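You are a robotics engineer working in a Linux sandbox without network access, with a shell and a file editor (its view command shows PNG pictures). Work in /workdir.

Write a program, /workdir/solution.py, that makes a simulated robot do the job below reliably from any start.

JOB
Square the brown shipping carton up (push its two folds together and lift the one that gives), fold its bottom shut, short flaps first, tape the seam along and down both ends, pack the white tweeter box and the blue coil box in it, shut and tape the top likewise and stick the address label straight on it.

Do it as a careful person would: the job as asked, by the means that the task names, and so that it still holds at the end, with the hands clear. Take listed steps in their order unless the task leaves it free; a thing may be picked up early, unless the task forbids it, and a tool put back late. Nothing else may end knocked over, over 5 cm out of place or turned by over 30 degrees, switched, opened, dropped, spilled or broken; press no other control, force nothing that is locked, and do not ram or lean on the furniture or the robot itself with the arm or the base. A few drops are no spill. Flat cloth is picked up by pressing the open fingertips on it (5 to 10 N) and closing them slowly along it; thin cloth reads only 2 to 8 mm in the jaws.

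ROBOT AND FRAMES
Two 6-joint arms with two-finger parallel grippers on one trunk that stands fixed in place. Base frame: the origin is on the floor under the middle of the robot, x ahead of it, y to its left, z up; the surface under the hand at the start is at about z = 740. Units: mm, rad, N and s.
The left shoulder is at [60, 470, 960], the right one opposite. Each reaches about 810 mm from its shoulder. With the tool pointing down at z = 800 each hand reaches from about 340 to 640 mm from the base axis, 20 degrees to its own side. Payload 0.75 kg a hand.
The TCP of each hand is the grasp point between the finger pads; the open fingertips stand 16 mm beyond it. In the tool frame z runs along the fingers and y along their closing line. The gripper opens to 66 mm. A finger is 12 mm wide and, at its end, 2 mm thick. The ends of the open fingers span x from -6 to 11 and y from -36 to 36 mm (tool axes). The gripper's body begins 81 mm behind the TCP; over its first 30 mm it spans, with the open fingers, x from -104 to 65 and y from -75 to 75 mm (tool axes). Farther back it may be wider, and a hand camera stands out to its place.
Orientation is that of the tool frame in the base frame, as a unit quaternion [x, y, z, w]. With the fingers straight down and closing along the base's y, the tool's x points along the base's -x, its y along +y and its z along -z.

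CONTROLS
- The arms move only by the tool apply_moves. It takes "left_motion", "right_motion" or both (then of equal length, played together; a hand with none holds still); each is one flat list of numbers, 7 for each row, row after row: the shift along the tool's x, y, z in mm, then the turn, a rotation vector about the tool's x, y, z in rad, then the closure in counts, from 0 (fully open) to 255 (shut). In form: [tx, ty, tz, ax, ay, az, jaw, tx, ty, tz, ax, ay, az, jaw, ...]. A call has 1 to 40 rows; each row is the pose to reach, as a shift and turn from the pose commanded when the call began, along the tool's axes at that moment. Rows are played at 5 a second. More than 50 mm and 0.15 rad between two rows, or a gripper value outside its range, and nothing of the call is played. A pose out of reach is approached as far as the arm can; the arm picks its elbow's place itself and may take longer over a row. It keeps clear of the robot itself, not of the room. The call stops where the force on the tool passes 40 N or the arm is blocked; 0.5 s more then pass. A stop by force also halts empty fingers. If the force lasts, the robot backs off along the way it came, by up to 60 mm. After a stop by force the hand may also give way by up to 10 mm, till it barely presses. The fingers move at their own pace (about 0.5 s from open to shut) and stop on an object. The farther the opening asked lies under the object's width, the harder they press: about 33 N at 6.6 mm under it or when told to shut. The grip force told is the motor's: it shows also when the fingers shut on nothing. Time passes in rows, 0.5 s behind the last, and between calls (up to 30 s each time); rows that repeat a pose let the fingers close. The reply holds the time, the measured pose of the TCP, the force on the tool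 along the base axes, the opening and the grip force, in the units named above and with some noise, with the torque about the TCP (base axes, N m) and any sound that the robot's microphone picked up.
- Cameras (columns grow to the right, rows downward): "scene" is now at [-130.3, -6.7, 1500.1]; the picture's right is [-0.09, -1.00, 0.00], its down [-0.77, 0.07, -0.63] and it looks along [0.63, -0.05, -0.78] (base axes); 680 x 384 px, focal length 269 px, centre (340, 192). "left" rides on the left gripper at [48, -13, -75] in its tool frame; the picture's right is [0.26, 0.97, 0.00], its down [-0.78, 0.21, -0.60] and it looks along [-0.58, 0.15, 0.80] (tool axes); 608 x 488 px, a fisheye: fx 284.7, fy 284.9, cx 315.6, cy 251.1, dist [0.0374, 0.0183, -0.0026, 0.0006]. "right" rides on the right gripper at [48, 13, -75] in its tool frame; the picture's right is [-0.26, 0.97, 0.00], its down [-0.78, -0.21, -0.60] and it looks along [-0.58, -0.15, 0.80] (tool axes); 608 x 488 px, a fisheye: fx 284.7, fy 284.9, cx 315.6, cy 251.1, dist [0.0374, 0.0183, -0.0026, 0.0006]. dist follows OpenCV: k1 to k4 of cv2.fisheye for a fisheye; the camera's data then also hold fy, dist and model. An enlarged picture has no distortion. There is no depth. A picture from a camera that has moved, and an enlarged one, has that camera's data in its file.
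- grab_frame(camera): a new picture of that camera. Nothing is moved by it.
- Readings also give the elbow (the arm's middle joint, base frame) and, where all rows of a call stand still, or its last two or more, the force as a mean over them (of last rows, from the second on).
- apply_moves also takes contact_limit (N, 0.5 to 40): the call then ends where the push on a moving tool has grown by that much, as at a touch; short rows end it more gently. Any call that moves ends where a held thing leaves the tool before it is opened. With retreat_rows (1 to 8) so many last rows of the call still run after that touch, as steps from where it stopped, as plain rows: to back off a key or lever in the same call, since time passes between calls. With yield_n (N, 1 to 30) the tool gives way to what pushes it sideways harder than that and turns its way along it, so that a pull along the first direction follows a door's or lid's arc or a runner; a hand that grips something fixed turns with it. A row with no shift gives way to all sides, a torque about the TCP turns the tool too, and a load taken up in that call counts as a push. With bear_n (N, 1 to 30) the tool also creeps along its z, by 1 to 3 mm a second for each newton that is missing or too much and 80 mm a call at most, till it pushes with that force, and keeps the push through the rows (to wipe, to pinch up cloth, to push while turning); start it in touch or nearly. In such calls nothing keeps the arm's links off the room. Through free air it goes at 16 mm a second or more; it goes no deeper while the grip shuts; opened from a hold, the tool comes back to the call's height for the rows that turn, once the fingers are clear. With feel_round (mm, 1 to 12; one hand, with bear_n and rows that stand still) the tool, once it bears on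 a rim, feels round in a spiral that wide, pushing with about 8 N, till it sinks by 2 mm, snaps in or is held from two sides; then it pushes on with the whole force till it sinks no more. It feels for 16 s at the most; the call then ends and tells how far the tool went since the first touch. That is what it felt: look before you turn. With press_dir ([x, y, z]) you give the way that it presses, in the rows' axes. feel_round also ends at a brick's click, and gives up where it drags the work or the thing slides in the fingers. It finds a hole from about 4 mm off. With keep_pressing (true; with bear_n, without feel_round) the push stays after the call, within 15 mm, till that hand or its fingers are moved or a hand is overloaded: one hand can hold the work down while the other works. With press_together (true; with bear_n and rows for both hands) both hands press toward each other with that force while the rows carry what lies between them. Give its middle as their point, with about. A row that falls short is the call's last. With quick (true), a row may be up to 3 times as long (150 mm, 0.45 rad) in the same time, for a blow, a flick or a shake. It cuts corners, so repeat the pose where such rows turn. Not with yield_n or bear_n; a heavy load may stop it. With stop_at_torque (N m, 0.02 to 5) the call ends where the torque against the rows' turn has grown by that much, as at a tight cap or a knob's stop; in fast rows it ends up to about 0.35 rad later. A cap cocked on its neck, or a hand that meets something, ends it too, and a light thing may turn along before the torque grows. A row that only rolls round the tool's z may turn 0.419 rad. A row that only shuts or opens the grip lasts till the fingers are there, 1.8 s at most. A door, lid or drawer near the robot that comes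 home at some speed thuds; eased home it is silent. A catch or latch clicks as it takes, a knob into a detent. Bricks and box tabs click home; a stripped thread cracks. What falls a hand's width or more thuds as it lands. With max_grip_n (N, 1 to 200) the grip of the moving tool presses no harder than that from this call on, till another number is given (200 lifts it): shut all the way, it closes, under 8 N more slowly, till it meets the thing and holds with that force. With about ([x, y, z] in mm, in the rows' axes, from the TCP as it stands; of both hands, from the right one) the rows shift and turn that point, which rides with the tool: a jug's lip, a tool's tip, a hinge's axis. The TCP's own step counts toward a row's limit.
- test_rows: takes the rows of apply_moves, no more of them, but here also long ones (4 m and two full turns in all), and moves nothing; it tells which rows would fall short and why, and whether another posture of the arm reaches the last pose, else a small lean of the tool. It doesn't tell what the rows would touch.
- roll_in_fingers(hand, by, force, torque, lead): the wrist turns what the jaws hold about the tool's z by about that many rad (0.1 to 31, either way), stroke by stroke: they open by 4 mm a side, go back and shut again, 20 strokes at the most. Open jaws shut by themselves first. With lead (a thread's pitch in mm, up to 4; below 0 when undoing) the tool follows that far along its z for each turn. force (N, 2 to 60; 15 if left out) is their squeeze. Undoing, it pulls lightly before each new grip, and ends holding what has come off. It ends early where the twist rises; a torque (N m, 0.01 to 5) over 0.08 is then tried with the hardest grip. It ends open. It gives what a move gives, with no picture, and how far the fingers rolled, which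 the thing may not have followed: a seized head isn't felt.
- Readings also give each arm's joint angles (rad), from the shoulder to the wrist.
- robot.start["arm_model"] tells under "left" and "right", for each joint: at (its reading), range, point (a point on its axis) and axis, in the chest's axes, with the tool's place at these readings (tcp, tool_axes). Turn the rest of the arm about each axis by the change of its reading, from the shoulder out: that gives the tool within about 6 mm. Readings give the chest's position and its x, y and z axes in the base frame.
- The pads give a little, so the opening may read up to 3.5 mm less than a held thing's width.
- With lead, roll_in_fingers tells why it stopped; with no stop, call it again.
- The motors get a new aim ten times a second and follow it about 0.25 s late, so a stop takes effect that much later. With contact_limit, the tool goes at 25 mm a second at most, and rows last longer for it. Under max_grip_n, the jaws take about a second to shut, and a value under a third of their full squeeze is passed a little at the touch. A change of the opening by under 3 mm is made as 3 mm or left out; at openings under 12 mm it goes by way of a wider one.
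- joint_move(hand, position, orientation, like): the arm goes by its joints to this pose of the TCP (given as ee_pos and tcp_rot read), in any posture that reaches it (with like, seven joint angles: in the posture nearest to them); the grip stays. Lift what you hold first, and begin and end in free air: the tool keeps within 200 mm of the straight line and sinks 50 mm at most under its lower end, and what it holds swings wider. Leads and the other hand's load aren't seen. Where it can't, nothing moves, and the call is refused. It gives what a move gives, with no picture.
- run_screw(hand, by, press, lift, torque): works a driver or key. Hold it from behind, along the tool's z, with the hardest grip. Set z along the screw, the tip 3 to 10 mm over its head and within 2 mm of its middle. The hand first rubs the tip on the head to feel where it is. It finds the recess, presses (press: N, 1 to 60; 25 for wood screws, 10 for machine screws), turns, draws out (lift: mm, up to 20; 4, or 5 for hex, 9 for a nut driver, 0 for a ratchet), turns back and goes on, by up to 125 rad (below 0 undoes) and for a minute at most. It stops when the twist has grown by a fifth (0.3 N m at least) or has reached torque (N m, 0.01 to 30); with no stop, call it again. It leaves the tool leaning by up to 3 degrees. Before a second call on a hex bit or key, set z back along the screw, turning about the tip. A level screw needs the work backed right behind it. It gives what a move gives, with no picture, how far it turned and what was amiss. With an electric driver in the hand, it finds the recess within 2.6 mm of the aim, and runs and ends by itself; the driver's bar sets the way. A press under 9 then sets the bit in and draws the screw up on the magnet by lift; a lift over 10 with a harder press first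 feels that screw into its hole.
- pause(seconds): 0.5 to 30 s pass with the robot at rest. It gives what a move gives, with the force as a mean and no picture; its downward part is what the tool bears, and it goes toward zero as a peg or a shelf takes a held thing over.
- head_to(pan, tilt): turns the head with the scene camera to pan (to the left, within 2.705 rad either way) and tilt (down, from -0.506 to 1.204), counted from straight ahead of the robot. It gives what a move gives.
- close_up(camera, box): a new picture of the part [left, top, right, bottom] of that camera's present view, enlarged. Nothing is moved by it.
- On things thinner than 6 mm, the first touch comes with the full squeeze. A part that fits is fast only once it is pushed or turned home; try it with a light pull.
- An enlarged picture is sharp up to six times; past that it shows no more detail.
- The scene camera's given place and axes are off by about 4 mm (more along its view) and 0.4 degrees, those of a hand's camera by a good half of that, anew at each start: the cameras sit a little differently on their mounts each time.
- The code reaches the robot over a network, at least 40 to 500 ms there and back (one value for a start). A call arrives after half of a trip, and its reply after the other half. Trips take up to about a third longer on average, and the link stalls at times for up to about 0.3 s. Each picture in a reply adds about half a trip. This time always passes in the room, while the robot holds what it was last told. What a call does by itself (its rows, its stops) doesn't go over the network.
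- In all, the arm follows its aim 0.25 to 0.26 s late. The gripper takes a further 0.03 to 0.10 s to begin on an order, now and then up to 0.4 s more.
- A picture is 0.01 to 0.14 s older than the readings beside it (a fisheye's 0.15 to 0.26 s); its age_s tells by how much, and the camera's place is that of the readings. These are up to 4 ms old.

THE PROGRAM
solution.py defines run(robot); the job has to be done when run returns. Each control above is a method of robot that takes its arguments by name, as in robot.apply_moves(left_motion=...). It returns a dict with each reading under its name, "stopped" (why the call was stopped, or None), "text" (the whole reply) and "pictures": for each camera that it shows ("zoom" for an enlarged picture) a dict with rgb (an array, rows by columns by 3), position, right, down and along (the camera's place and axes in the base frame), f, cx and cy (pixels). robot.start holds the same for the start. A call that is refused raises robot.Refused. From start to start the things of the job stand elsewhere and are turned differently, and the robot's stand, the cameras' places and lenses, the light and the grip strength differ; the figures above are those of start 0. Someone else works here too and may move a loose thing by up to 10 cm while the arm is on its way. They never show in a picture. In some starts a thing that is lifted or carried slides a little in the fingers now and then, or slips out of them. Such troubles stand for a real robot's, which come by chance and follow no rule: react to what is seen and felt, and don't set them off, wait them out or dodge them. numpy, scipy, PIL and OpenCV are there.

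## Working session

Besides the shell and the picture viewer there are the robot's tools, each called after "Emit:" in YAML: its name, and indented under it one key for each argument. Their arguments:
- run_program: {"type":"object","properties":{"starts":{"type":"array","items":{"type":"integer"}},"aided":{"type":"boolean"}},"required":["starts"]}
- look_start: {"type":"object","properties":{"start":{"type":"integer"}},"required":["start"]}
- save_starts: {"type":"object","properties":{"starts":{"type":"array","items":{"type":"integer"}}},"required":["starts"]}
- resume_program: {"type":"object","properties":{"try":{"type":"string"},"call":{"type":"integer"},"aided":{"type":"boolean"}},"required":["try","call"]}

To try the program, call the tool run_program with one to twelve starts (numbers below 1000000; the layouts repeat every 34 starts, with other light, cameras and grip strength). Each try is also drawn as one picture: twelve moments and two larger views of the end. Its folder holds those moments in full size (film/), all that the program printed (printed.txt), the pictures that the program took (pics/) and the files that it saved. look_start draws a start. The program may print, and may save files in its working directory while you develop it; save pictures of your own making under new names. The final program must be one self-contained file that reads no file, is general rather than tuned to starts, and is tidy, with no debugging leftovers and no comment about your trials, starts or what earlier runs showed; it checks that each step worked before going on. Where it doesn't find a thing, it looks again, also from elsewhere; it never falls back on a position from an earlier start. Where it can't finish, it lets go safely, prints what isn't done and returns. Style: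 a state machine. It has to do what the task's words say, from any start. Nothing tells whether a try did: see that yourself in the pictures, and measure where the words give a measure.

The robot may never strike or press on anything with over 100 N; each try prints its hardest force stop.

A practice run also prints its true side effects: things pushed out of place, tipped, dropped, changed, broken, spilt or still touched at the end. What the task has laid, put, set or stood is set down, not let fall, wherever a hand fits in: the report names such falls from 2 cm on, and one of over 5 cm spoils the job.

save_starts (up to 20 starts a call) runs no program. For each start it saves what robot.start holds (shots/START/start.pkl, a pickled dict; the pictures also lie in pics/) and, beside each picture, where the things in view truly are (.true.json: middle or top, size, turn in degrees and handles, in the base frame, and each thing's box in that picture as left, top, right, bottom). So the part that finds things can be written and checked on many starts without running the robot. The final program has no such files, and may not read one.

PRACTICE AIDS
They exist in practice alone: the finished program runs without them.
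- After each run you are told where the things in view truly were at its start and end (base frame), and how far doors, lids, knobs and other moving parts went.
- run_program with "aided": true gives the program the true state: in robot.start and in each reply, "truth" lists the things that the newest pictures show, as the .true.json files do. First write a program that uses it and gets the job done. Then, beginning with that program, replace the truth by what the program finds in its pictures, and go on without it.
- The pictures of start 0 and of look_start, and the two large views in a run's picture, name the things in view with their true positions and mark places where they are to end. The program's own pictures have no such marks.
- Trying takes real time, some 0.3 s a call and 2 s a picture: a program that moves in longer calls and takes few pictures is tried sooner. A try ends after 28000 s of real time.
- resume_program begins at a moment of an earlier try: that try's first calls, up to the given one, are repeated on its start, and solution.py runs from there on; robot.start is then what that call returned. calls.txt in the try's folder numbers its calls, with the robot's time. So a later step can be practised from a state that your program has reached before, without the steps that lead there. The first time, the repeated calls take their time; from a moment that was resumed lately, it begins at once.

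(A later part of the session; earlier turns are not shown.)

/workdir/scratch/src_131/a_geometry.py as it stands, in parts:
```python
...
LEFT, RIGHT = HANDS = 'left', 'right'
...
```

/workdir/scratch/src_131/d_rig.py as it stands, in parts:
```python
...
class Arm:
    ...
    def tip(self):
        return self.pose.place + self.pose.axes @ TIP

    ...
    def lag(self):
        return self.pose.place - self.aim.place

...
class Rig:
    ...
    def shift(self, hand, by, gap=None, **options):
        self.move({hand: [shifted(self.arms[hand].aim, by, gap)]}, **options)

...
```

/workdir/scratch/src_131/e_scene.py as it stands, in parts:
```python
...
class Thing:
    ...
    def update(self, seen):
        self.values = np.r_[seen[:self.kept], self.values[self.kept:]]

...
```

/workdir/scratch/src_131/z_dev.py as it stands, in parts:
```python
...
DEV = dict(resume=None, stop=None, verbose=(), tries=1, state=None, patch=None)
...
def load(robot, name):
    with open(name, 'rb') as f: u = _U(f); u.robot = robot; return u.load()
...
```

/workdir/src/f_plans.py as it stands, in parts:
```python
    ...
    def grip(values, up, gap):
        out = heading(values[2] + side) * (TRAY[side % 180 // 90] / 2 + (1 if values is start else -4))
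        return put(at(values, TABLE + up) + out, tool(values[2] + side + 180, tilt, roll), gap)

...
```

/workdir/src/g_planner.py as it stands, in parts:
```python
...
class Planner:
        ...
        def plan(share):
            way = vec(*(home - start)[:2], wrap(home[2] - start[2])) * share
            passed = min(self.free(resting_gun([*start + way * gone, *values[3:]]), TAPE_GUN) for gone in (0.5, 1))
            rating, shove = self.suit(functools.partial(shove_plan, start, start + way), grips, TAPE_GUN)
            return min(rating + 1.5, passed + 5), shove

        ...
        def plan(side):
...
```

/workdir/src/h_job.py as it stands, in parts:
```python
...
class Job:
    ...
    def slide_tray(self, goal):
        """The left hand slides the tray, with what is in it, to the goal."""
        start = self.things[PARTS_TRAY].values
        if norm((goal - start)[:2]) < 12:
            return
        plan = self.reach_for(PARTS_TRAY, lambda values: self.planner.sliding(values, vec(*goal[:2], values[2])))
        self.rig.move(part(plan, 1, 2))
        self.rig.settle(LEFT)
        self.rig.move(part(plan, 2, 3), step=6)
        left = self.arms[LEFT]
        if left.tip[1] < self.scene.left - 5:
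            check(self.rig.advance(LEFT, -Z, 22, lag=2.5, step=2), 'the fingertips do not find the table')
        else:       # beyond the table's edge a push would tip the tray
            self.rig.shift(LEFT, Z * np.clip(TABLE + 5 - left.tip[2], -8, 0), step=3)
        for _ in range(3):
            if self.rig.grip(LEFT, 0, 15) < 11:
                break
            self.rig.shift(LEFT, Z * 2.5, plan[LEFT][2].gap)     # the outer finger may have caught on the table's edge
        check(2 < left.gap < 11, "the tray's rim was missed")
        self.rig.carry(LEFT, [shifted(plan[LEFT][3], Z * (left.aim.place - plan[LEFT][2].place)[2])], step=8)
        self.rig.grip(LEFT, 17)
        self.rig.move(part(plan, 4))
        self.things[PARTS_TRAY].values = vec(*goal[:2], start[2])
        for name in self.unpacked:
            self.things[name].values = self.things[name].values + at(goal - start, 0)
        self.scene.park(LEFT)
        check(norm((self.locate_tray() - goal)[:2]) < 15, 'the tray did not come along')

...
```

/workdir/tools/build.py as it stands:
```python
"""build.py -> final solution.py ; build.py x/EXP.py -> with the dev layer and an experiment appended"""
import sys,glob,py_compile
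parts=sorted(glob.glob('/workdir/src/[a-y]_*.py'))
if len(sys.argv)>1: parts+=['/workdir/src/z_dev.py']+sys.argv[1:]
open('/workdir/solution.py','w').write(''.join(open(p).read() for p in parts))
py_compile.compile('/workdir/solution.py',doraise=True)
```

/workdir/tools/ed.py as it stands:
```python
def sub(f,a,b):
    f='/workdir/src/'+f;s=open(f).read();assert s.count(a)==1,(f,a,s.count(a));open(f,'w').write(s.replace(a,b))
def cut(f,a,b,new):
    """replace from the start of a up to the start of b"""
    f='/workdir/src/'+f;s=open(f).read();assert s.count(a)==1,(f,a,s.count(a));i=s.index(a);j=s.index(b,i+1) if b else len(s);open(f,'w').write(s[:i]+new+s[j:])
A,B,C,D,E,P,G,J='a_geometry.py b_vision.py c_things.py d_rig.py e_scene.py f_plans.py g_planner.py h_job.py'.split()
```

Emit:
resume_program:
  try: "135_start229"
  call: 507
  aided: true

```text
start 229: the program ran to its end; ended at 1282 s after 36 calls; force stops 0; side effects: ship tray was pushed out of place; picture: runs/136_start229/film.png
truly, at the start (base frame, mm): brown shipping carton middle [420.0, -355.0, 742.0], turned -90.0 degrees; white tweeter box middle [311.0, -151.0, 769.0], turned 88.0 degrees; brown shipping carton inside top [375.0, -355.0, 818.0], turned -90.0 degrees; blue coil box middle [311.0, -61.0, 765.0], turned 92.0 degrees; address label middle [499.0, -25.0, 815.0], turned -90.0 degrees; brown shipping carton back wall middle [420.0, -505.0, 751.0], turned to 178.0 degrees (shut 90.0, open 0.0); brown shipping carton back bottom flap middle [331.0, -505.0, 751.0], turned to 0.0 degrees (shut 90.0, open 0.0); orange parts tray middle [311.0, -106.0, 746.0], turned 90.0 degrees; brown shipping carton front bottom flap middle [331.0, -355.0, 742.0],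 turned to 0.0 degrees (shut 90.0, open 0.0); brown shipping carton left wall middle [420.0, -320.0, 748.0], turned to 2.0 degrees (shut 90.0, open 0.0); brown shipping carton back top flap middle [509.0, -505.0, 751.0], turned to 0.0 degrees (shut 90.0, open 0.0); brown shipping carton left bottom flap middle [335.0, -320.0, 748.0], turned to 0.0 degrees (shut 90.0, open 0.0); brown shipping carton front top flap middle [509.0, -355.0, 742.0], turned to 0.0 degrees (shut 90.0, open 0.0); brown shipping carton left top flap middle [505.0, -320.0, 748.0], turned to 0.0 degrees (shut 90.0, open 0.0); label feeder middle [525.0, -25.0, 777.0], turned -90.0 degrees; red tape gun middle [430.0, -705.0, 769.0], turned 5.0 degrees
truly, at the end (base frame, mm): brown shipping carton middle [264.0, -293.0, 792.0], turned 91.0 degrees; white tweeter box middle [360.0, -293.0, 768.0], turned -89.0 degrees; blue coil box middle [358.0, -291.0, 812.0], turned 91.0 degrees; address label middle [499.0, -25.0, 815.0], turned -90.0 degrees; red tape gun middle [429.0, -704.0, 769.0], turned 5.0 degrees; orange parts tray middle [307.0, 34.0, 746.0], turned 89.0 degrees; brown shipping carton left top flap middle [342.0, -404.0, 877.0], turned to -0.2 degrees (shut 90.0, open 0.0); brown shipping carton left wall middle [342.0, -404.0, 792.0], turned to 90.0 degrees (shut 90.0, open 0.0); lid middle [-130.0, -780.0, 973.0], turned 90.0 degrees
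truly, parts that move: brown shipping carton back wall turns from 90 (shut) to 0 (open) degrees: 178 at the start, 45 to 178 on the way, 90 at the end; brown shipping carton back bottom flap turns from 90 (shut) to 0 (open) degrees: 0 at the start, -30.1 to 90.3 on the way, 90.2 at the end; brown shipping carton front bottom flap turns from 90 (shut) to 0 (open) degrees: 0 at the start, 0 to 90.3 on the way, 90 at the end; brown shipping carton left wall turns from 90 (shut) to 0 (open) degrees: 2 at the start, 2 to 135 on the way, 90 at the end; brown shipping carton back top flap turns from 90 (shut) to 0 (open) degrees: 0 at the start, -32.1 to 2.7 on the way, -10.3 at the end; brown shipping carton left bottom flap turns from 90 (shut) to 0 (open) degrees: 0 at the start, 0 to 160.6 on the way, 89.9 at the end; brown shipping carton front top flap turns from 90 (shut) to 0 (open) degrees: 0 at the start, -1 to 3.7 on the way, -0.7 at the end; brown shipping carton left top flap turns from 90 (shut) to 0 (open) degrees: 0 at the start, -0.2 to 0 on the way, -0.2 at the end
fold_short2 507 | fold_short: the tray's rim was missed
find_carton2 536 | fold_short2 543 | calls 543
```

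```bash
cd /workdir; cat runs/136_start229/log.txt; ls runs/136_start229/pics; grep -n "def rim_plan" -A16 src/f_plans.py; grep -n "def tray" -A14 src/c_things.py; cat runs/136_start229/calls.txt | tail -40 | cut -c1-200
```

```text
STATE fold_short2 507 t=1207
  see 508 carton 338,-291,-89,1,0,0,-11,90 1.00/169 bb=90 bt=-10 bw=90 fb=90 lb=90 lw=90 rb=90 rw=90 C 264,-293,792 y91 t90 I 340,-292,748
  see 509 tray 304,32,-91 1.00/75 
  see 510 tray 305,32,-91 0.99/69 
  m 511 l 305,127,831 lag -2,-1,1 g26 F0,-0,5
  see 513 tray 305,32,-91 1.00/130 
  m 514 l 307,126,765 lag 0,-2,0 g26 F1,-3,6
  m 515 l 306,127,765 lag -0,-1,-0 g26 F3,-2,4
  m 516 l 307,128,752 lag 0,-1,0 g26 F2,-3,5
  adv 523 14 l 305,129,742 lag -1,0,4 F-5,7,13
  m 524 l 306,128,742 lag -1,0,4 g25 F-6,10,16
  m 525 l 306,128,742 lag -1,-1,1 g28 F-2,2,-0
  m 526 l 306,128,742 lag -0,0,2 g25 F2,-0,2
  m 527 l 304,129,743 lag -2,1,-0 g26 F3,-2,-5
  m 528 l 304,132,743 lag -2,3,-0 g19 F6,-2,0
  m 529 l 303,131,744 lag -3,3,-2 g27 F-2,2,-4
  m 530 l 302,131,743 lag -1,0,-0 g39 F5,-5,-5
  m 531 l 300,142,798 lag -3,1,-5 g39 F7,-10,-8
  m 532 l 240,230,1022 lag 0,0,-2 g39 F-0,1,-9
  m 535 r 302,-737,1042 lag 2,3,-2 g66 F-7,9,-8
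STATE find_carton2 536 t=1275
  m 537 l 239,234,1025 lag -1,3,1 g39 F-6,9,-5
  m 538 r 297,-736,1050 lag -3,4,6 g66 F-8,9,-5
  see 540 carton 338,-291,-89,1,0,0,-11,90 1.00/189 bb=90 bt=-10 bw=90 fb=90 lb=90 lw=90 rb=90 rw=90 C 264,-293,792 y91 t90 I 340,-292,748
  see 541 carton 398,-292,-89,85 0.67/120 lw=90 C 264,-293,792 y91 t90 I 340,-292,748
  see 542 carton 338,-291,-89,90,90,-0,-11,90 0.90/148 lw=90 C 264,-293,792 y91 t90 I 340,-292,748
  see 543 carton 339,-292,-88,90,90,53,53,90 0.57/77 lw=90 C 264,-293,792 y91 t90 I 340,-292,748
STATE fold_short2 543 t=0
562_zoom.json
562_zoom.png
563_zoom.json
563_zoom.png
564_zoom.json
564_zoom.png
567_zoom.json
567_zoom.png
568_left.json
568_left.png
595_scene.json
595_scene.png
596_zoom.json
596_zoom.png
597_zoom.json
597_zoom.png
598_zoom.json
598_zoom.png
599_zoom.json
599_zoom.png
18:def rim_plan(start, goal, tilt, roll):
19-    """The left hand takes the tray by its left rim and slides it to the goal."""
20-    side = 90 * round((90 - start[2]) / 90)
21-
22-    def grip(values, up, gap):
23-        out = heading(values[2] + side) * (TRAY[side % 180 // 90] / 2 + (1 if values is start else -4))
24-        return put(at(values, TABLE + up) + out, tool(values[2] + side + 180, tilt, roll), gap)
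25-
26-    return {LEFT: [grip(start, 90, 27), grip(start, 25, 27), grip(start, 12, 27), grip(goal, 12, 0), grip(goal, 90, 17)]}
27-
28-
29-def drag_plan(hand, start, goal, point, toward, tilt, roll):
30-    """Shut fingertips press on a point of the flat carton and slide it; they go on a little for what they trail."""
31-    path = [Frame(start + (goal - start) * share)(*point) for share in np.linspace(0, 1, 7)]
32-    path.append(path[-1] + (path[-1] - path[-2]) * 9 / max(norm(path[-1] - path[-2]), 2))
33-    stations = [(path[0], 90), (path[0], 22), *((place, 12) for place in path), (path[-1], 90)]
34-    return {hand: [put(place + Z * up, tool(toward, tilt, roll), 0) for place, up in stations]}
67:def tray(values):
68-    rim = tuple((x * (TRAY[0] / 2 - 13) + 13 * cos(a + b), y * (TRAY[1] / 2 - 13) + 13 * sin(a + b))
69-                for a, x, y in ((0, 1, 1), (90, -1, 1), (180, -1, -1), (270, 1, -1)) for b in (0, 45, 90))
70-    return placed(values, TABLE, [((0, 0, 8), prism(rim, 5), 'orange')])
71-
72-
73-def box(name, values, floor=TRAY_FLOOR):
74-    width, length, height = BOXES[name]
75-    top = (0, block(width, length, 1)) if name == 'white' else (12.3, block(43, 45, 1))
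76-    return placed(values, floor, [((0, 0, height / 2 - 0.5), block(width, length, height - 1), name),
77-                                  ((0, top[0], height - 0.5), top[1], 'bright')])
78-
79-
80-def feeder(values):
81-    """About the label's middle; the yaw points from the label's free end into the feeder."""
504 1197.7 s apply_moves
505 1200.4 s apply_moves
506 1203.0 s apply_moves
507 1206.9 s apply_moves
508 1207.1 s close_up
509 1207.8 s close_up
510 1208.4 s close_up
511 1213.9 s apply_moves
512 1214.0 s close_up
513 1214.3 s grab_frame
514 1217.0 s apply_moves
515 1218.3 s apply_moves
516 1220.1 s apply_moves
517 1221.2 s apply_moves
518 1222.3 s apply_moves
519 1223.4 s apply_moves
520 1224.5 s apply_moves
521 1225.6 s apply_moves
522 1226.7 s apply_moves
523 1227.8 s apply_moves
524 1234.9 s apply_moves
525 1236.7 s apply_moves
526 1243.8 s apply_moves
527 1245.6 s apply_moves
528 1253.3 s apply_moves
529 1254.6 s apply_moves
530 1255.9 s apply_moves
531 1258.0 s apply_moves
532 1262.8 s apply_moves
533 1263.8 s joint_move
534 1272.6 s apply_moves
535 1273.7 s apply_moves
536 1274.7 s joint_move
537 1277.2 s apply_moves
538 1279.8 s apply_moves
539 1279.9 s grab_frame
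540 1280.3 s close_up
541 1280.9 s close_up
542 1281.6 s close_up
543 1282.3 s close_up
```

```bash
cd /workdir; cat src/d_rig.py; sed -n 1,75p runs/135_start229/log.txt | head -40; grep -n "STATE pack2" -A32 runs/135_start229/log.txt | head -80
```

```text
# ---------------------------------------------------------------- the robot

SCENE = 'scene'
SHOULDER_LIFT = np.eye(6)[1]


class Stopped(Trouble):
    """The robot ended a move early."""


def corrected(picture, errors):
    """The picture with its camera's true place. Errors: six joint offsets, then the mount's shift and turn."""
    read = true = Pose(np.zeros(3), np.eye(3))
    if picture['camera'] in HANDS:
        read, true = (forward(picture['camera'], picture['joints'] + offsets) for offsets in (0, errors[:6]))
    place, axes = picture['given']
    right, down, along = (true.axes @ matrix(errors[9:]) @ read.axes.T @ axes).T
    return {**picture, 'position': true.place + true.axes @ (read.axes.T @ (place - read.place) + errors[6:9]),
            'right': right, 'down': down, 'along': along}


class Arm:
    """One arm: the pose wanted (aim), the pose sent for it, and where the hand has got to."""

    def __init__(self, hand, reply):
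        self.hand, self.errors = hand, np.zeros(12)
        self.play = vec((0.12, 1.1, 0.38, 0.1, 0.2, 0.18), (0, -0.5, -0.1, 0, -0.1, 0))     # friction and sag
        self.read(reply)
        self.restart(OPEN)

    def read(self, reply):
        self.joints = np.delete(reply[self.hand + '_joint angles'], 2)
        self.gap, self.force = reply[self.hand + '_finger_gap'], vec(*reply[self.hand + '_ft_force'])
        self.reading = vec(*reply[self.hand + '_ee_pos']), vec(*reply[self.hand + '_tcp_rot'])

    def restart(self, gap):
        """After a stop the robot counts its rows from where the hand is."""
        self.aim, self.sent = self.pose._replace(gap=gap), forward(self.hand, self.joints)
        self.slack, self.trim = np.zeros(6), np.zeros((2, 6))

    def recalibrate(self, errors):
        self.aim = forward(self.hand, inverse(self.hand, self.aim) + (errors - self.errors)[:6])._replace(gap=self.aim.gap)
        self.errors = errors

    @property
    def pose(self):
        return forward(self.hand, self.joints + self.errors[:6])

    @property
    def tip(self):
        return self.pose.place + self.pose.axes @ TIP

    @property
    def lag(self):
        return self.pose.place - self.aim.place

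    @property
    def holds(self):
        return self.aim.gap == 0 and self.gap > 1.5

    def command(self, pose):
        """Takes a new aim, and gives the pose to send for it: one that leads by the joints' friction and sag."""
        q = inverse(self.hand, pose)
        travel = np.degrees(q - inverse(self.hand, self.aim))
        self.aim, self.slack = pose, np.clip(self.slack + np.clip(travel / 0.12, -1.2, 1.2), -1, 1)
        far = (norm(wrist(self.hand, pose)[:2]) - 450) / 100
        friction, sag = self.play + self.trim + np.outer((0.2, -0.3), SHOULDER_LIFT) * far
        lead = np.radians(self.slack * friction + sag)
        return forward(self.hand, q + lead - self.errors[:6])._replace(gap=pose.gap)

    def shortfall(self):
        """The friction and the sag that would explain what the hand, at rest in free air, misses its aim by."""
        miss = np.clip(np.degrees(inverse(self.hand, self.aim) - self.joints - self.errors[:6]), -1, 1)
        return vec(self.slack, np.ones(6)) * miss * (np.abs(self.slack) > 0.9), miss


class Rig:
    """The robot's controls, in the base frame and calibrated."""

    def __init__(self, robot):
        self.robot = robot
        self.arms = {hand: Arm(hand, robot.start) for hand in HANDS}
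        self.casts = {camera: colour_cast(picture) for camera, picture in robot.start['pictures'].items()}
        self.head_errors, self.view = np.zeros(12), None

    def call(self, control, **arguments):
        try:
            reply = getattr(self.robot, control)(**arguments)
        except self.robot.Refused as refusal:
            raise Trouble(f'{control} was refused: {refusal}') from None
        if 'left_joint angles' in reply:
            for arm in self.arms.values():
                arm.read(reply)
        return reply

    def take_over(self, hand):
        """A small move by the joints makes the robot count its rows from where the hand is."""
        place, rotation = self.arms[hand].reading
        place = place + Z * 10 + unit(at(SHOULDER[hand] - place, 0)) * 30
        self.call('joint_move', hand=hand, position=place.tolist(), orientation=rotation.tolist())
        self.arms[hand].restart(self.arms[hand].aim.gap)

    def wait(self, seconds):
        for part in np.diff(np.linspace(0, seconds, int(np.ceil(seconds / 30)) + 1)):
            self.call('pause', seconds=float(part))

    def move(self, plan, step=12.0, angle=0.1, rest=2, **options):
        """Takes each hand of the plan through its poses, in time with the other, and rests there for some rows."""
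        aims = {hand: [self.arms[hand].aim] for hand in plan}
        for goals in zip(*plan.values()):
            n = max(steps(aims[hand][-1], goal, step, angle) for hand, goal in zip(plan, goals))
            for path, goal in zip(aims.values(), goals):
                start = path[-1]
                goal = goal._replace(gap=start.gap) if goal.gap is None else goal
                path += [between(start, goal, k / n) for k in range(1, n + 1)]
        for hand, path in aims.items():
            limit = min(room(hand, path[0]), 0) - 3
            check(all(room(hand, pose) > limit for pose in path[1:]), f'the {hand} hand cannot follow its path')
        rows = {hand: [self.arms[hand].sent] for hand in plan}
        for poses in list(zip(*aims.values()))[1:]:
            goals = [self.arms[hand].command(pose) for hand, pose in zip(plan, poses)]
            n = max(steps(path[-1], goal, 48, 0.145) for path, goal in zip(rows.values(), goals))
            for path, goal in zip(rows.values(), goals):
                path += [between(path[-1], goal, k / n) for k in range(1, n + 1)]
        rows = {hand: path[1:] + path[-1:] * rest for hand, path in rows.items()}
        for first in range(0, len(rows[hand]), 40):
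            self.send({hand: path[first:first + 40] for hand, path in rows.items()}, options)

    def send(self, rows, options):
        motions = {}
        for hand, path in rows.items():
            place, axes, _ = self.arms[hand].sent
            motions[hand + '_motion'] = [float(x) for pose in path for x in (
                *(axes.T @ (pose.place - place)), *rotvec(axes.T @ pose.axes), round(255 * (1 - pose.gap / OPEN)))]
        reply = self.call('apply_moves', **motions, **options)
        short = re.search(r'(\w+) hand out of reach.*?row (\d+)(?:.*?short by ([\d.]+) mm)?', reply['text'])
        for hand, arm in self.arms.items():
            if reply['stopped'] or short and hand in rows:
                arm.restart(rows[hand][-1].gap if hand in rows else arm.aim.gap)
        if reply['stopped']:
            raise Stopped(reply['stopped'])
        for hand, path in rows.items():
            self.arms[hand].sent = path[int(short[2]) - 1 if short else -1]
        if short:       # the robot counts its next rows from as far as the arm could go
            arm = self.arms[short[1]]
            arm.sent = shifted(arm.sent, -unit(wrist(arm.hand, arm.sent)) * float(short[3] or 0))
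            raise Stopped(short[0])

    def carry(self, hand, poses, **options):
        """Takes a hand that holds something through the poses; after a stop it goes on from where it is."""
        arm, path = self.arms[hand], filled([self.arms[hand].aim, *poses])[1:]
        for _ in range(2):
            with contextlib.suppress(Stopped):
                return self.move({hand: poses}, **options)
            check(arm.holds, f'the {hand} hand has lost what it held')
            poses = path[np.argmin([norm(pose.place - arm.aim.place) for pose in path]):]
        self.move({hand: poses}, **options)

    def shift(self, hand, by, gap=None, **options):
        self.move({hand: [shifted(self.arms[hand].aim, by, gap)]}, **options)

    def grip(self, hand, gap, force=200):
        """Opens or shuts the fingers, and gives the opening that they have come to."""
        self.shift(hand, 0, gap, rest=7, max_grip_n=force)
        return self.arms[hand].gap

    def settle(self, *hands):
        for _ in range(3):
            off = [self.arms[hand] for hand in hands if norm(self.arms[hand].lag) > 1.5]
            if not off:
                break
            for arm in off:
                change, miss = arm.shortfall()
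                arm.trim += 0.4 * change
                arm.slack = np.where(np.abs(miss) > 0.12, np.sign(miss), arm.slack)
            self.move({arm.hand: [arm.aim] for arm in off})

    def advance(self, hand, way, distance, lag=4.0, step=3.0, stall=0.6, against=None, level=None):
        """Moves a hand along the way till it stalls, missing that share of each step, and has fallen behind by `lag`;
        gives how far, or None. What a hand that it presses against gives way counts too. Till they touch, the
        fingertips are kept at the `level`."""
        def behind():
            return ((self.arms[against].lag if against else 0) - self.arms[hand].lag) @ way

        if way[2] < -0.9:       # near its shoulder an arm is much stiffer upward
            give = (norm((self.arms[hand].tip - SHOULDER[hand])[:2]) / 450) ** 2 / 2.5
            step, lag = min(step, 10 * give), min(lag, 17 * give)
        free = behind()
        for gone in np.arange(step, distance + step, step):
            before = behind()
            rise = 0.6 * np.clip(level - self.arms[hand].tip[2], -3, 3) if level and before - free < 1 else 0
            self.shift(hand, way * step + Z * rise, rest=1)
            if gone == step or behind() - before < stall * step:
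                free = behind()
            if behind() - free > lag or self.arms[hand].force[2] > 28:
                return gone
        return None

    def turn_head(self, pan, tilt):
        self.call('head_to', pan=pan, tilt=tilt)
        self.view = self.look(SCENE)

    def look(self, camera, points=None):
        """A calibrated picture; the scene camera zooms in on the points."""
        if points is None or camera != SCENE:
            picture = self.call('grab_frame', camera=camera)['pictures'][camera]
        else:
            pixels, size = project(self.view, points), vec(*self.view['rgb'].shape[1::-1])
            half = size / 2 * np.clip((np.ptp(pixels, axis=0) + 24) / size, 1 / 5, 1).max()
            middle = np.clip((pixels.min(0) + pixels.max(0)) / 2, half, size - half)
            box = [int(round(x)) for x in (*(middle - half), *(middle + half))]
            picture = self.call('close_up', camera=camera, box=box)['pictures']['zoom']
        axes = np.stack([picture['right'], picture['down'], picture['along']], 1)
        picture = {**picture, 'camera': camera, 'cast': self.casts[camera], 'given': (vec(*picture['position']), axes), 'maps': {}}
        if camera == SCENE:
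            return corrected(picture, self.head_errors)
        return corrected({**picture, 'joints': self.arms[camera].joints}, self.arms[camera].errors)
STATE survey 0 t=0
  m 3 l 237,233,1033 lag -3,4,9 g66 F8,-10,5
  m 4 r 296,-740,1043 lag -4,-0,-1 g66 F-3,5,-2
  see 8 blue 311,-60,92 1.00/60 
  see 10 white 311,-150,88 0.84/49 
  see 12 tray 310,-106,-89 1.00/75 
  see 14 carton 423,-428,94 0.69/120 bw=178 C 420,-355,742 y-90 t0 I 375,-355,818
  see 17 tape g 345,-729,5 0.82/49 
  see 19 label  497,-23,0 1.00/46 
  m 21 l 252,60,941 lag -0,1,13 g66 F1,-0,6
  m 23 l 355,33,947 lag 0,2,9 g66 F-11,8,-1
  m 25 l 298,52,918 lag -0,-1,10 g66 F5,-13,-3
  m 27 l 344,-31,914 lag -2,-2,9 g66 F-9,22,-3
  m 30 l 320,-30,917 lag -0,-0,10 g66 F4,-15,-3
  m 33 l 269,-133,926 lag -1,-1,6 g66 F9,-15,-4
  m 35 l 421,-152,915 lag -1,0,5 g66 F-15,20,-0
  m 37 l 241,230,1028 lag 1,0,4 g66 F7,-12,4
  m 38 r 264,-594,906 lag -3,-1,-0 g66 F-1,-1,4
  m 40 r 278,-580,891 lag -2,2,1 g66 F4,-10,-4
  m 43 r 357,-572,920 lag -1,1,2 g66 F0,1,-7
  m 45 r 400,-168,939 lag -4,1,-0 g66 F-8,-6,2
  m 47 r 338,-18,930 lag -2,2,-4 g66 F-11,-19,-4
  m 50 r 380,-72,908 lag -3,0,-2 g66 F5,15,-4
  m 52 r 301,-183,910 lag -1,1,-0 g66 F4,11,-5
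  m 55 r 299,-740,1046 lag -2,-0,2 g66 F1,1,-9
  see 60 tray 308,-106,-90 1.00/76 
  see 61 tape g 336,-728,5 0.83/49 
STATE make_room 61 t=0
  see 62 tray 308,-106,-90 0.97/74 
  see 63 white 309,-151,87 1.00/42 
  see 64 blue 309,-61,91 1.00/44 
  see 65 tray 308,-106,-90 0.97/74 
  m 66 l 307,-12,833 lag -1,-2,3 g27 F-7,13,1
  see 68 tray 308,-106,-90 0.99/116 
  m 69 l 306,-13,767 lag -3,-3,2 g27 F3,-5,5
  m 70 l 307,-12,764 lag -2,-1,-1 g27 F3,-6,4
  m 71 l 307,-10,763 lag -1,-0,-2 g27 F3,-5,4
  m 72 l 309,-10,767 lag 0,0,2 g27 F10,-17,-6
  m 73 l 307,-7,751 lag -1,3,-1 g27 F-6,8,5
  adv 79 12 l 309,-9,745 lag 0,1,5 F-8,12,11
290:STATE pack2 455 t=0
291-  see 456 carton 341,-291,-90,1,0,0,-11,90 1.00/184 lw=90 C 267,-292,792 y90 t90 I 344,-292,748
292-  see 457 tray 304,79,-91 0.91/52 
293-  see 458 white 304,33,87 1.00/42 
294-  see 459 blue 305,123,91 1.00/44 
295-  see 460 tray 304,79,-91 0.91/51 
296-  m 461 l 305,171,829 lag -1,-3,-1 g27 F1,-2,6
297-  see 463 tray 305,79,-91 0.95/93 
298-  m 464 l 305,172,765 lag -1,-2,0 g27 F1,-4,6
299-  m 465 l 304,173,765 lag -2,-2,-0 g27 F2,-2,7
300-  m 466 l 307,175,764 lag 0,0,-1 g27 F0,-1,4
301-  m 467 l 307,175,751 lag 0,0,-1 g27 F0,-0,5
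302-  m 468 l 306,175,744 lag -0,1,-1 g27 F-2,2,6
303-  m 469 l 306,173,745 lag -1,-1,-1 g6 F-2,0,6
304-  m 470 l 306,127,746 lag -1,2,-2 g6 F-8,13,2
305-  m 471 l 306,123,747 lag -0,-2,-1 g17 F-6,8,4
306-  m 472 l 305,126,825 lag -2,1,-5 g17 F-1,0,-10
307-  m 473 l 240,229,1021 lag -0,-1,-3 g17 F0,0,-8
308-  see 474 tray 303,33,-91 0.97/73 
309-  see 475 white 303,-12,87 1.00/41 
310-  see 476 blue 305,77,91 0.98/43 
311-  see 477 white 303,-12,87 1.00/41 
312-  m 479 r 306,-14,848 lag 3,-1,-0 g65 F5,5,6
313-  see 481 white 303,-12,87 0.83/69 
314-  m 482 r 306,-13,806 lag 2,-1,1 g65 F3,4,5
315-  m 483 r 305,-13,804 lag 2,-1,-1 g65 F15,21,-4
316-  m 484 r 304,-12,805 lag 0,-0,-0 g65 F15,23,-3
317-  m 485 r 303,-13,772 lag -0,-1,-1 g65 F-1,-2,4
318-  m 486 r 303,-14,770 lag 0,-2,-3 g55 F4,5,5
319-  m 488 r 358,-292,791 lag -3,-1,-1 g55 F3,2,7
320-  m 489 r 359,-293,770 lag -2,-2,1 g55 F1,1,4
321-  m 490 r 358,-293,769 lag -3,-2,-0 g66 F-1,-1,3
322-  m 491 r 360,-287,979 lag -1,4,1 g66 F-2,1,-9
323:STATE pack2 491 t=1168
324-  see 492 carton 340,-292,-89,1,1,-0,-10,90 0.96/153 bb=90 bt=-10 bw=90 fb=90 lb=90 lw=90 rb=90 rw=90 C 264,-292,792 y91 t90 I 341,-292,748
325-  see 493 tray 304,33,-91 1.00/74 
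326-  see 494 blue 305,77,91 0.98/43 
327-  see 495 blue 305,77,91 0.98/43 
328-  m 496 r 309,77,841 lag 4,-0,1 g66 F-8,-28,-1
329-  see 498 blue 306,77,91 1.00/87 
330-  m 499 r 308,78,798 lag 2,1,1 g66 F2,5,6
331-  m 500 r 307,78,798 lag 1,1,1 g66 F8,28,-4
332-  m 501 r 305,76,764 lag -0,-1,-1 g66 F-1,-0,4
333-  m 502 r 306,75,761 lag 0,-2,-4 g49 F-3,-6,4
334-  m 504 r 358,-292,833 lag -2,-1,1 g49 F2,2,6
335-  m 505 r 357,-291,810 lag -3,0,1 g49 F3,1,6
336-  m 506 r 357,-292,810 lag -3,-0,1 g66 F-3,-0,4
337-  m 507 r 359,-290,969 lag -1,1,-1 g66 F0,1,-9
338-STATE fold_short2 507 t=1207
339-  see 508 carton 339,-292,-89,1,1,-0,-10,90 0.97/153 bb=90 bt=-10 bw=90 fb=90 lb=90 lw=90 rb=90 rw=90 C 264,-293,792 y91 t90 I 340,-292,748
340-  see 509 tray 304,32,-91 1.00/76 
341-  see 510 tray 305,32,-91 0.99/70 
342-  m 511 l 305,127,831 lag -2,-2,1 g26 F1,-2,5
343-  see 513 tray 305,32,-91 1.00/128 
344-  m 514 l 306,127,765 lag -0,-2,0 g26 F2,-2,6
345-  m 515 l 305,127,765 lag -1,-1,-0 g26 F1,-2,2
346-  m 516 l 305,128,764 lag -1,-1,-1 g26 F0,-0,2
347-  m 517 l 305,131,764 lag -2,2,-1 g26 F-4,4,2
348-  m 518 l 306,129,752 lag -1,0,0 g26 F-2,1,6
349-  adv 526 16 l 307,128,741 lag 0,-0,5 F-8,12,18
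350-  m 527 l 306,128,741 lag -0,-0,3 g27 F1,1,8
351-  m 528 l 307,128,742 lag 0,-0,4 g26 F1,2,4
352-  m 529 l 306,128,742 lag -1,0,-0 g38 F7,-9,-4
353-  m 530 l 306,141,796 lag -1,2,-5 g38 F7,-10,-8
354-  m 531 l 240,231,1022 lag -0,1,-2 g38 F2,0,-8
355-  m 534 r 301,-737,1041 lag 1,3,-3 g66 F-8,10,-7
```

```bash
cd /workdir/tools; cat lib.py | head -40; python3 - <<'E'
from lib import *
import pickle
L=pickle.load(open('/workdir/scratch/layouts.pkl','rb'))
print([(k,[round(float(x)) for x in L[k][1]]) for k in (range(len(L)) if isinstance(L,list) else L)])
E
cd ..; grep -n "^TIP\|^TRAY\|TRAY_FLOOR =" src/*.py; for r in runs/135_start*; do echo $r; grep -A1 "adv .* l " $r/log.txt | grep -A1 -B0 "adv" | grep -B1 " g[5-9] " | grep adv | head -6; done
```

```text
"""dev helper: from lib import * gives the program's names plus drawing aids"""
import glob as _g,pickle,json,time,sys,os
for _f in sorted(_g.glob('/workdir/src/[a-y]_*.py')): exec(compile(open(_f).read(),_f,'exec'),globals())
np.set_printoptions(precision=1,suppress=True,linewidth=200)
def loadpic(f):
    c=json.load(open(f.replace('.png','.json')))
    for k in ('position','right','down','along'): c[k]=np.array(c[k])
    c['rgb']=cv2.imread(f)[:,:,::-1].copy();c['maps']={};c['cast']=0.03;return c
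def draw(pic,solids,col=(0,255,0),im=None):
    if im is None: im=np.ascontiguousarray(pic['rgb'][:,:,::-1]).copy()
    for p in outline(pic,solids,(),3).pixels: im[int(p[1]),int(p[0])]=col
    return im
def wire(pic,solids,col=(0,255,0),im=None):
    if im is None: im=np.ascontiguousarray(pic['rgb'][:,:,::-1]).copy()
    for s in solids:
        c=corners(s)
        for a,b in s.shape.edges:
            P=project(pic,np.linspace(c[a],c[b],6))
            if np.abs(P).max()<5000: cv2.polylines(im,[(P*16-8).astype(np.int32)],False,col,1,cv2.LINE_AA,4)
    return im
def mont(ims,cols,scale=1,out='/workdir/scratch/m.png'):
    H=max(i.shape[0] for i in ims);W=max(i.shape[1] for i in ims);rows=-(-len(ims)//cols);M=np.zeros((rows*H,cols*W,3),np.uint8)
    for k,i in enumerate(ims): M[k//cols*H:k//cols*H+i.shape[0],k%cols*W:k%cols*W+i.shape[1]]=i
    cv2.imwrite(out,cv2.resize(M,None,fx=scale,fy=scale,interpolation=cv2.INTER_AREA))
def truth_of(s):
    T={}
    for c in ('scene','left','right'):
        for t in json.load(open(f'/workdir/shots/{s}/pics/000_{c}.true.json'))['things']: T[t['name'].replace('brown shipping carton','C').strip()]=t
    return T
def hits(pic,solids,others=(),reach=4,k=2,crop=True,pad=25):
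    """contour points: green = edge found within 2px, red = not, blue = hidden"""
    L=outline(pic,solids,others,5);off,good,hid=edges_near(pic,L,reach)
    im=cv2.resize(np.ascontiguousarray(pic['rgb'][:,:,::-1]),None,fx=k,fy=k,interpolation=cv2.INTER_CUBIC)
    for p,n,o,g,h in zip(L.pixels,L.normals,off,good,hid):
        cv2.circle(im,tuple((p*k).astype(int)),1,(0,255,0) if g and abs(o)<2 else (0,255,255) if g else (255,0,0) if h else (0,0,255),-1)
    if crop and len(L.pixels):
        a=np.maximum(L.pixels.min(0)-pad,0).astype(int)*k;b=(L.pixels.max(0)+pad).astype(int)*k;im=im[a[1]:b[1],a[0]:b[0]]
    return im
def truevals(T):
    V={}
[(0, [205, 190, 590]), (1, [205, 190, 666]), (2, [315, 185, 636]), (3, [205, 185, 622]), (4, [205, 80, 590]), (5, [315, 190, 727]), (6, [275, 195, 590]), (7, [205, 195, 640]), (8, [205, 185, 655]), (9, [205, 185, 601]), (10, [205, 190, 592]), (11, [265, 145, 590]), (12, [205, 185, 590]), (13, [205, 190, 590]), (14, [225, 140, 590]), (15, [225, 190, 613]), (16, [205, 190, 616]), (17, [205, 185, 591]), (18, [220, 150, 594]), (19, [255, 140, 668]), (20, [205, 180, 590]), (21, [205, 185, 592]), (22, [205, 190, 636]), (23, [205, 190, 590]), (24, [315, 195, 677]), (25, [205, 145, 590]), (26, [205, 180, 590]), (27, [205, 190, 590]), (28, [205, 185, 590]), (29, [205, 185, 595]), (30, [205, 185, 590]), (31, [270, 145, 682]), (32, [205, 195, 590]), (33, [230, 195, 593])]
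src/a_geometry.py:102:TIP = vec(0, 0, 16)
src/c_things.py:11:TRAY, TRAY_FLOOR = (190.0, 140.0, 13.0), TABLE + 5
runs/135_start208
runs/135_start222
runs/135_start229
runs/135_start242
runs/135_start243
runs/135_start247
runs/135_start257
runs/135_start258
runs/135_start259
runs/135_start261
runs/135_start264
runs/135_start267
```

View /workdir/runs/136_start229/pics/568_left.png

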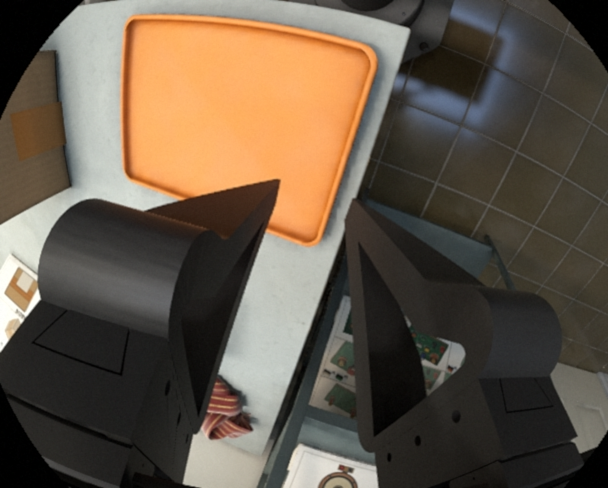

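```bash
cd /workdir/tools; python3 - <<'E'
from ed import *
sub(J,"if left.tip[1] < self.scene.left - 5:","if left.tip[1] < self.scene.left - 25:")
sub(J,"""        else:       # beyond the table's edge a push would tip the tray
""","""        else:       # at the table's edge a push would tip the tray
""")
sub(J,"""        for _ in range(3):
            if self.rig.grip(LEFT, 0, 15) < 11:
                break
            self.rig.shift(LEFT, Z * 2.5, plan[LEFT][2].gap)     # the outer finger may have caught on the table's edge
""","""        for _ in range(3):      # if the outer finger catches on the table's edge, the hand rises a little
            if self.rig.grip(LEFT, 0, 15) > 11:
                self.rig.shift(LEFT, Z * (2.5 + max(left.lag[2], 0)), plan[LEFT][2].gap)
            else:
                break
""")
E
cd ..; sed -n '/def slide_tray/,/def squeeze/p' src/h_job.py
```

```text
    def slide_tray(self, goal):
        """The left hand slides the tray, with what is in it, to the goal."""
        start = self.things[PARTS_TRAY].values
        if norm((goal - start)[:2]) < 12:
            return
        plan = self.reach_for(PARTS_TRAY, lambda values: self.planner.sliding(values, vec(*goal[:2], values[2])))
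        self.rig.move(part(plan, 1, 2))
        self.rig.settle(LEFT)
        self.rig.move(part(plan, 2, 3), step=6)
        left = self.arms[LEFT]
        if left.tip[1] < self.scene.left - 25:
            check(self.rig.advance(LEFT, -Z, 22, lag=2.5, step=2), 'the fingertips do not find the table')
        else:       # at the table's edge a push would tip the tray
            self.rig.shift(LEFT, Z * np.clip(TABLE + 5 - left.tip[2], -8, 0), step=3)
        for _ in range(3):      # if the outer finger catches on the table's edge, the hand rises a little
            if self.rig.grip(LEFT, 0, 15) > 11:
                self.rig.shift(LEFT, Z * (2.5 + max(left.lag[2], 0)), plan[LEFT][2].gap)
            else:
                break
        check(2 < left.gap < 11, "the tray's rim was missed")
        self.rig.carry(LEFT, [shifted(plan[LEFT][3], Z * (left.aim.place - plan[LEFT][2].place)[2])], step=8)
        self.rig.grip(LEFT, 17)
        self.rig.move(part(plan, 4))
        self.things[PARTS_TRAY].values = vec(*goal[:2], start[2])
        for name in self.unpacked:
            self.things[name].values = self.things[name].values + at(goal - start, 0)
        self.scene.park(LEFT)
        check(norm((self.locate_tray() - goal)[:2]) < 15, 'the tray did not come along')

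    def squeeze(self, plan):
```

```bash
cd /workdir/tools; python3 - <<'E'
from ed import *
sub(J,"""        for _ in range(3):      # if the outer finger catches on the table's edge, the hand rises a little
            if self.rig.grip(LEFT, 0, 15) > 11:
                self.rig.shift(LEFT, Z * (2.5 + max(left.lag[2], 0)), plan[LEFT][2].gap)
            else:
                break
""","""        for _ in range(4):      # if the outer finger catches on the table's edge, the hand rises a little
            if self.rig.grip(LEFT, 0, 15) < 11:
                break
            self.rig.shift(LEFT, Z * (2.5 + max(left.lag[2], 0)), plan[LEFT][2].gap)
""")
E
cd ..; cat > x/t1.py <<'E'
DEV.update(resume='135_start229/m507', tries=3, stop=['fold_long2'])
E
python3 tools/build.py x/t1.py
```

```text
(no output)
```

Emit:
resume_program:
  try: "135_start229"
  call: 507
  aided: true

```text
start 229: the program ran to its end; ended at 1308 s after 51 calls; force stops 0; side effects: ship tray was pushed out of place; picture: runs/137_start229/film.png
truly, at the start (base frame, mm): brown shipping carton middle [420.0, -355.0, 742.0], turned -90.0 degrees; white tweeter box middle [311.0, -151.0, 769.0], turned 88.0 degrees; brown shipping carton inside top [375.0, -355.0, 818.0], turned -90.0 degrees; blue coil box middle [311.0, -61.0, 765.0], turned 92.0 degrees; address label middle [499.0, -25.0, 815.0], turned -90.0 degrees; brown shipping carton back wall middle [420.0, -505.0, 751.0], turned to 178.0 degrees (shut 90.0, open 0.0); brown shipping carton back bottom flap middle [331.0, -505.0, 751.0], turned to 0.0 degrees (shut 90.0, open 0.0); orange parts tray middle [311.0, -106.0, 746.0], turned 90.0 degrees; brown shipping carton front bottom flap middle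 [331.0, -355.0, 742.0], turned to 0.0 degrees (shut 90.0, open 0.0); brown shipping carton left wall middle [420.0, -320.0, 748.0], turned to 2.0 degrees (shut 90.0, open 0.0); brown shipping carton back top flap middle [509.0, -505.0, 751.0], turned to 0.0 degrees (shut 90.0, open 0.0); brown shipping carton left bottom flap middle [335.0, -320.0, 748.0], turned to 0.0 degrees (shut 90.0, open 0.0); brown shipping carton front top flap middle [509.0, -355.0, 742.0], turned to 0.0 degrees (shut 90.0, open 0.0); brown shipping carton left top flap middle [505.0, -320.0, 748.0], turned to 0.0 degrees (shut 90.0, open 0.0); label feeder middle [525.0, -25.0, 777.0], turned -90.0 degrees; red tape gun middle [430.0, -705.0, 769.0], turned 5.0 degrees
truly, at the end (base frame, mm): brown shipping carton middle [274.0, -181.0, 792.0], turned 87.0 degrees; white tweeter box middle [370.0, -189.0, 768.0], turned -93.0 degrees; blue coil box middle [368.0, -187.0, 812.0], turned 88.0 degrees; address label middle [499.0, -25.0, 815.0], turned -90.0 degrees; brown shipping carton right top flap middle [355.0, -112.0, 841.0], turned to 87.1 degrees (shut 90.0, open 0.0); brown shipping carton left top flap middle [347.0, -259.0, 842.0], turned to 85.7 degrees (shut 90.0, open 0.0); brown shipping carton back top flap middle [435.0, -190.0, 881.0], turned to -10.3 degrees (shut 90.0, open 0.0); brown shipping carton front top flap middle [274.0, -181.0, 881.0], turned to -0.7 degrees (shut 90.0, open 0.0); brown shipping carton right wall middle [358.0, -74.0, 792.0], turned to 90.0 degrees (shut 90.0, open 0.0); brown shipping carton left wall middle [345.0, -297.0, 792.0], turned to 90.0 degrees (shut 90.0, open 0.0); brown shipping carton back wall middle [428.0, -190.0, 792.0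], turned to 90.0 degrees (shut 90.0, open 0.0); brown shipping carton right bottom flap middle [355.0, -112.0, 746.0], turned to 89.8 degrees (shut 90.0, open 0.0); brown shipping carton left bottom flap middle [347.0, -259.0, 746.0], turned to 89.8 degrees (shut 90.0, open 0.0); brown shipping carton back bottom flap middle [390.0, -188.0, 742.0], turned to 90.1 degrees (shut 90.0, open 0.0); brown shipping carton front bottom flap middle [312.0, -183.0, 742.0], turned to 90.0 degrees (shut 90.0, open 0.0); label feeder middle [525.0, -25.0, 777.0], turned -90.0 degrees
truly, parts that move: brown shipping carton back wall turns from 90 (shut) to 0 (open) degrees: 178 at the start, 90 to 178 on the way, 90 at the end; brown shipping carton back bottom flap turns from 90 (shut) to 0 (open) degrees: 0 at the start, 0 to 90.2 on the way, 90.1 at the end; brown shipping carton front bottom flap turns from 90 (shut) to 0 (open) degrees: 0 at the start, 0 to 90 on the way, 90 at the end; brown shipping carton left wall turns from 90 (shut) to 0 (open) degrees: 2 at the start, 2 to 90 on the way, 90 at the end; brown shipping carton back top flap turns from 90 (shut) to 0 (open) degrees: 0 at the start, -10.3 to 0 on the way, -10.3 at the end; brown shipping carton left bottom flap turns from 90 (shut) to 0 (open) degrees: 0 at the start, 0 to 89.9 on the way, 89.8 at the end; brown shipping carton front top flap turns from 90 (shut) to 0 (open) degrees: 0 at the start, -0.7 to 0 on the way, -0.7 at the end; brown shipping carton left top flap turns from 90 (shut) to 0 (open) degrees: 0 at the start, -0.2 to 159.7 on the way, 85.7 at the end
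fold_short2 507 | fold_long2 558 | calls 558
```

```bash
cd /workdir; head -24 runs/137_start229/log.txt
```

```text
STATE fold_short2 507 t=1207
  see 508 carton 338,-291,-89,1,0,0,-11,90 1.00/169 bb=90 bt=-10 bw=90 fb=90 lb=90 lw=90 rb=90 rw=90 C 264,-293,792 y91 t90
  see 509 tray 304,32,-91 1.00/72 
  see 510 tray 305,32,-91 0.99/73 
  m 511 l 305,127,831 lag -2,-2,1 g26 F1,-2,5
  see 513 tray 305,32,-91 0.96/123 
  m 514 l 307,126,765 lag 0,-2,0 g26 F0,-3,6
  m 515 l 305,128,764 lag -1,-1,-1 g26 F4,-4,4
  m 516 l 306,129,764 lag -1,0,-1 g26 F3,-4,-5
  m 517 l 306,127,753 lag -1,-1,1 g26 F2,-2,6
  m 518 l 306,128,744 lag -1,0,0 g26 F-2,1,5
  m 519 l 306,127,745 lag -1,-1,1 g6 F-0,1,7
  m 520 l 302,180,739 lag -3,2,-5 g4 F9,-10,-4
  m 521 l 303,180,742 lag -3,1,-2 g17 F2,-3,-5
  m 522 l 306,181,826 lag -0,2,-4 g17 F-2,0,-10
  m 523 l 239,230,1022 lag -1,0,-2 g17 F2,0,-8
  see 524 tray 301,87,-92 0.91/48 
  see 525 carton 338,-291,-89,1,0,0,-11,90 1.00/174 bb=90 bt=-10 bw=90 fb=90 lb=90 lw=90 rb=90 rw=90 C 264,-293,792 y91 t90
  m 526 l 338,-154,935 lag 3,-0,0 g0 F-11,20,-1
  m 527 r 340,-426,936 lag -0,3,1 g0 F2,-0,6
  see 530 carton 338,-291,-89,-1,-0,0,-11,90 0.94/363 bb=90 bt=-10 bw=90 fb=90 lb=90 lw=90 rb=90 rw=90 C 264,-293,792 y91 t90 I 340,-292,748
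  m 531 l 338,-164,824 lag 2,0,-1 g0 F-9,16,5 r 341,-418,827 lag 1,1,2 g0 F3,-1,7
  m 532 l 337,-166,824 lag 2,-2,-1 g0 F7,-8,-6 r 339,-418,824 lag -1,1,-1 g0 F-4,0,4
  m 533 l 333,-163,821 lag -3,1,-4 g0 F11,-17,-7
```

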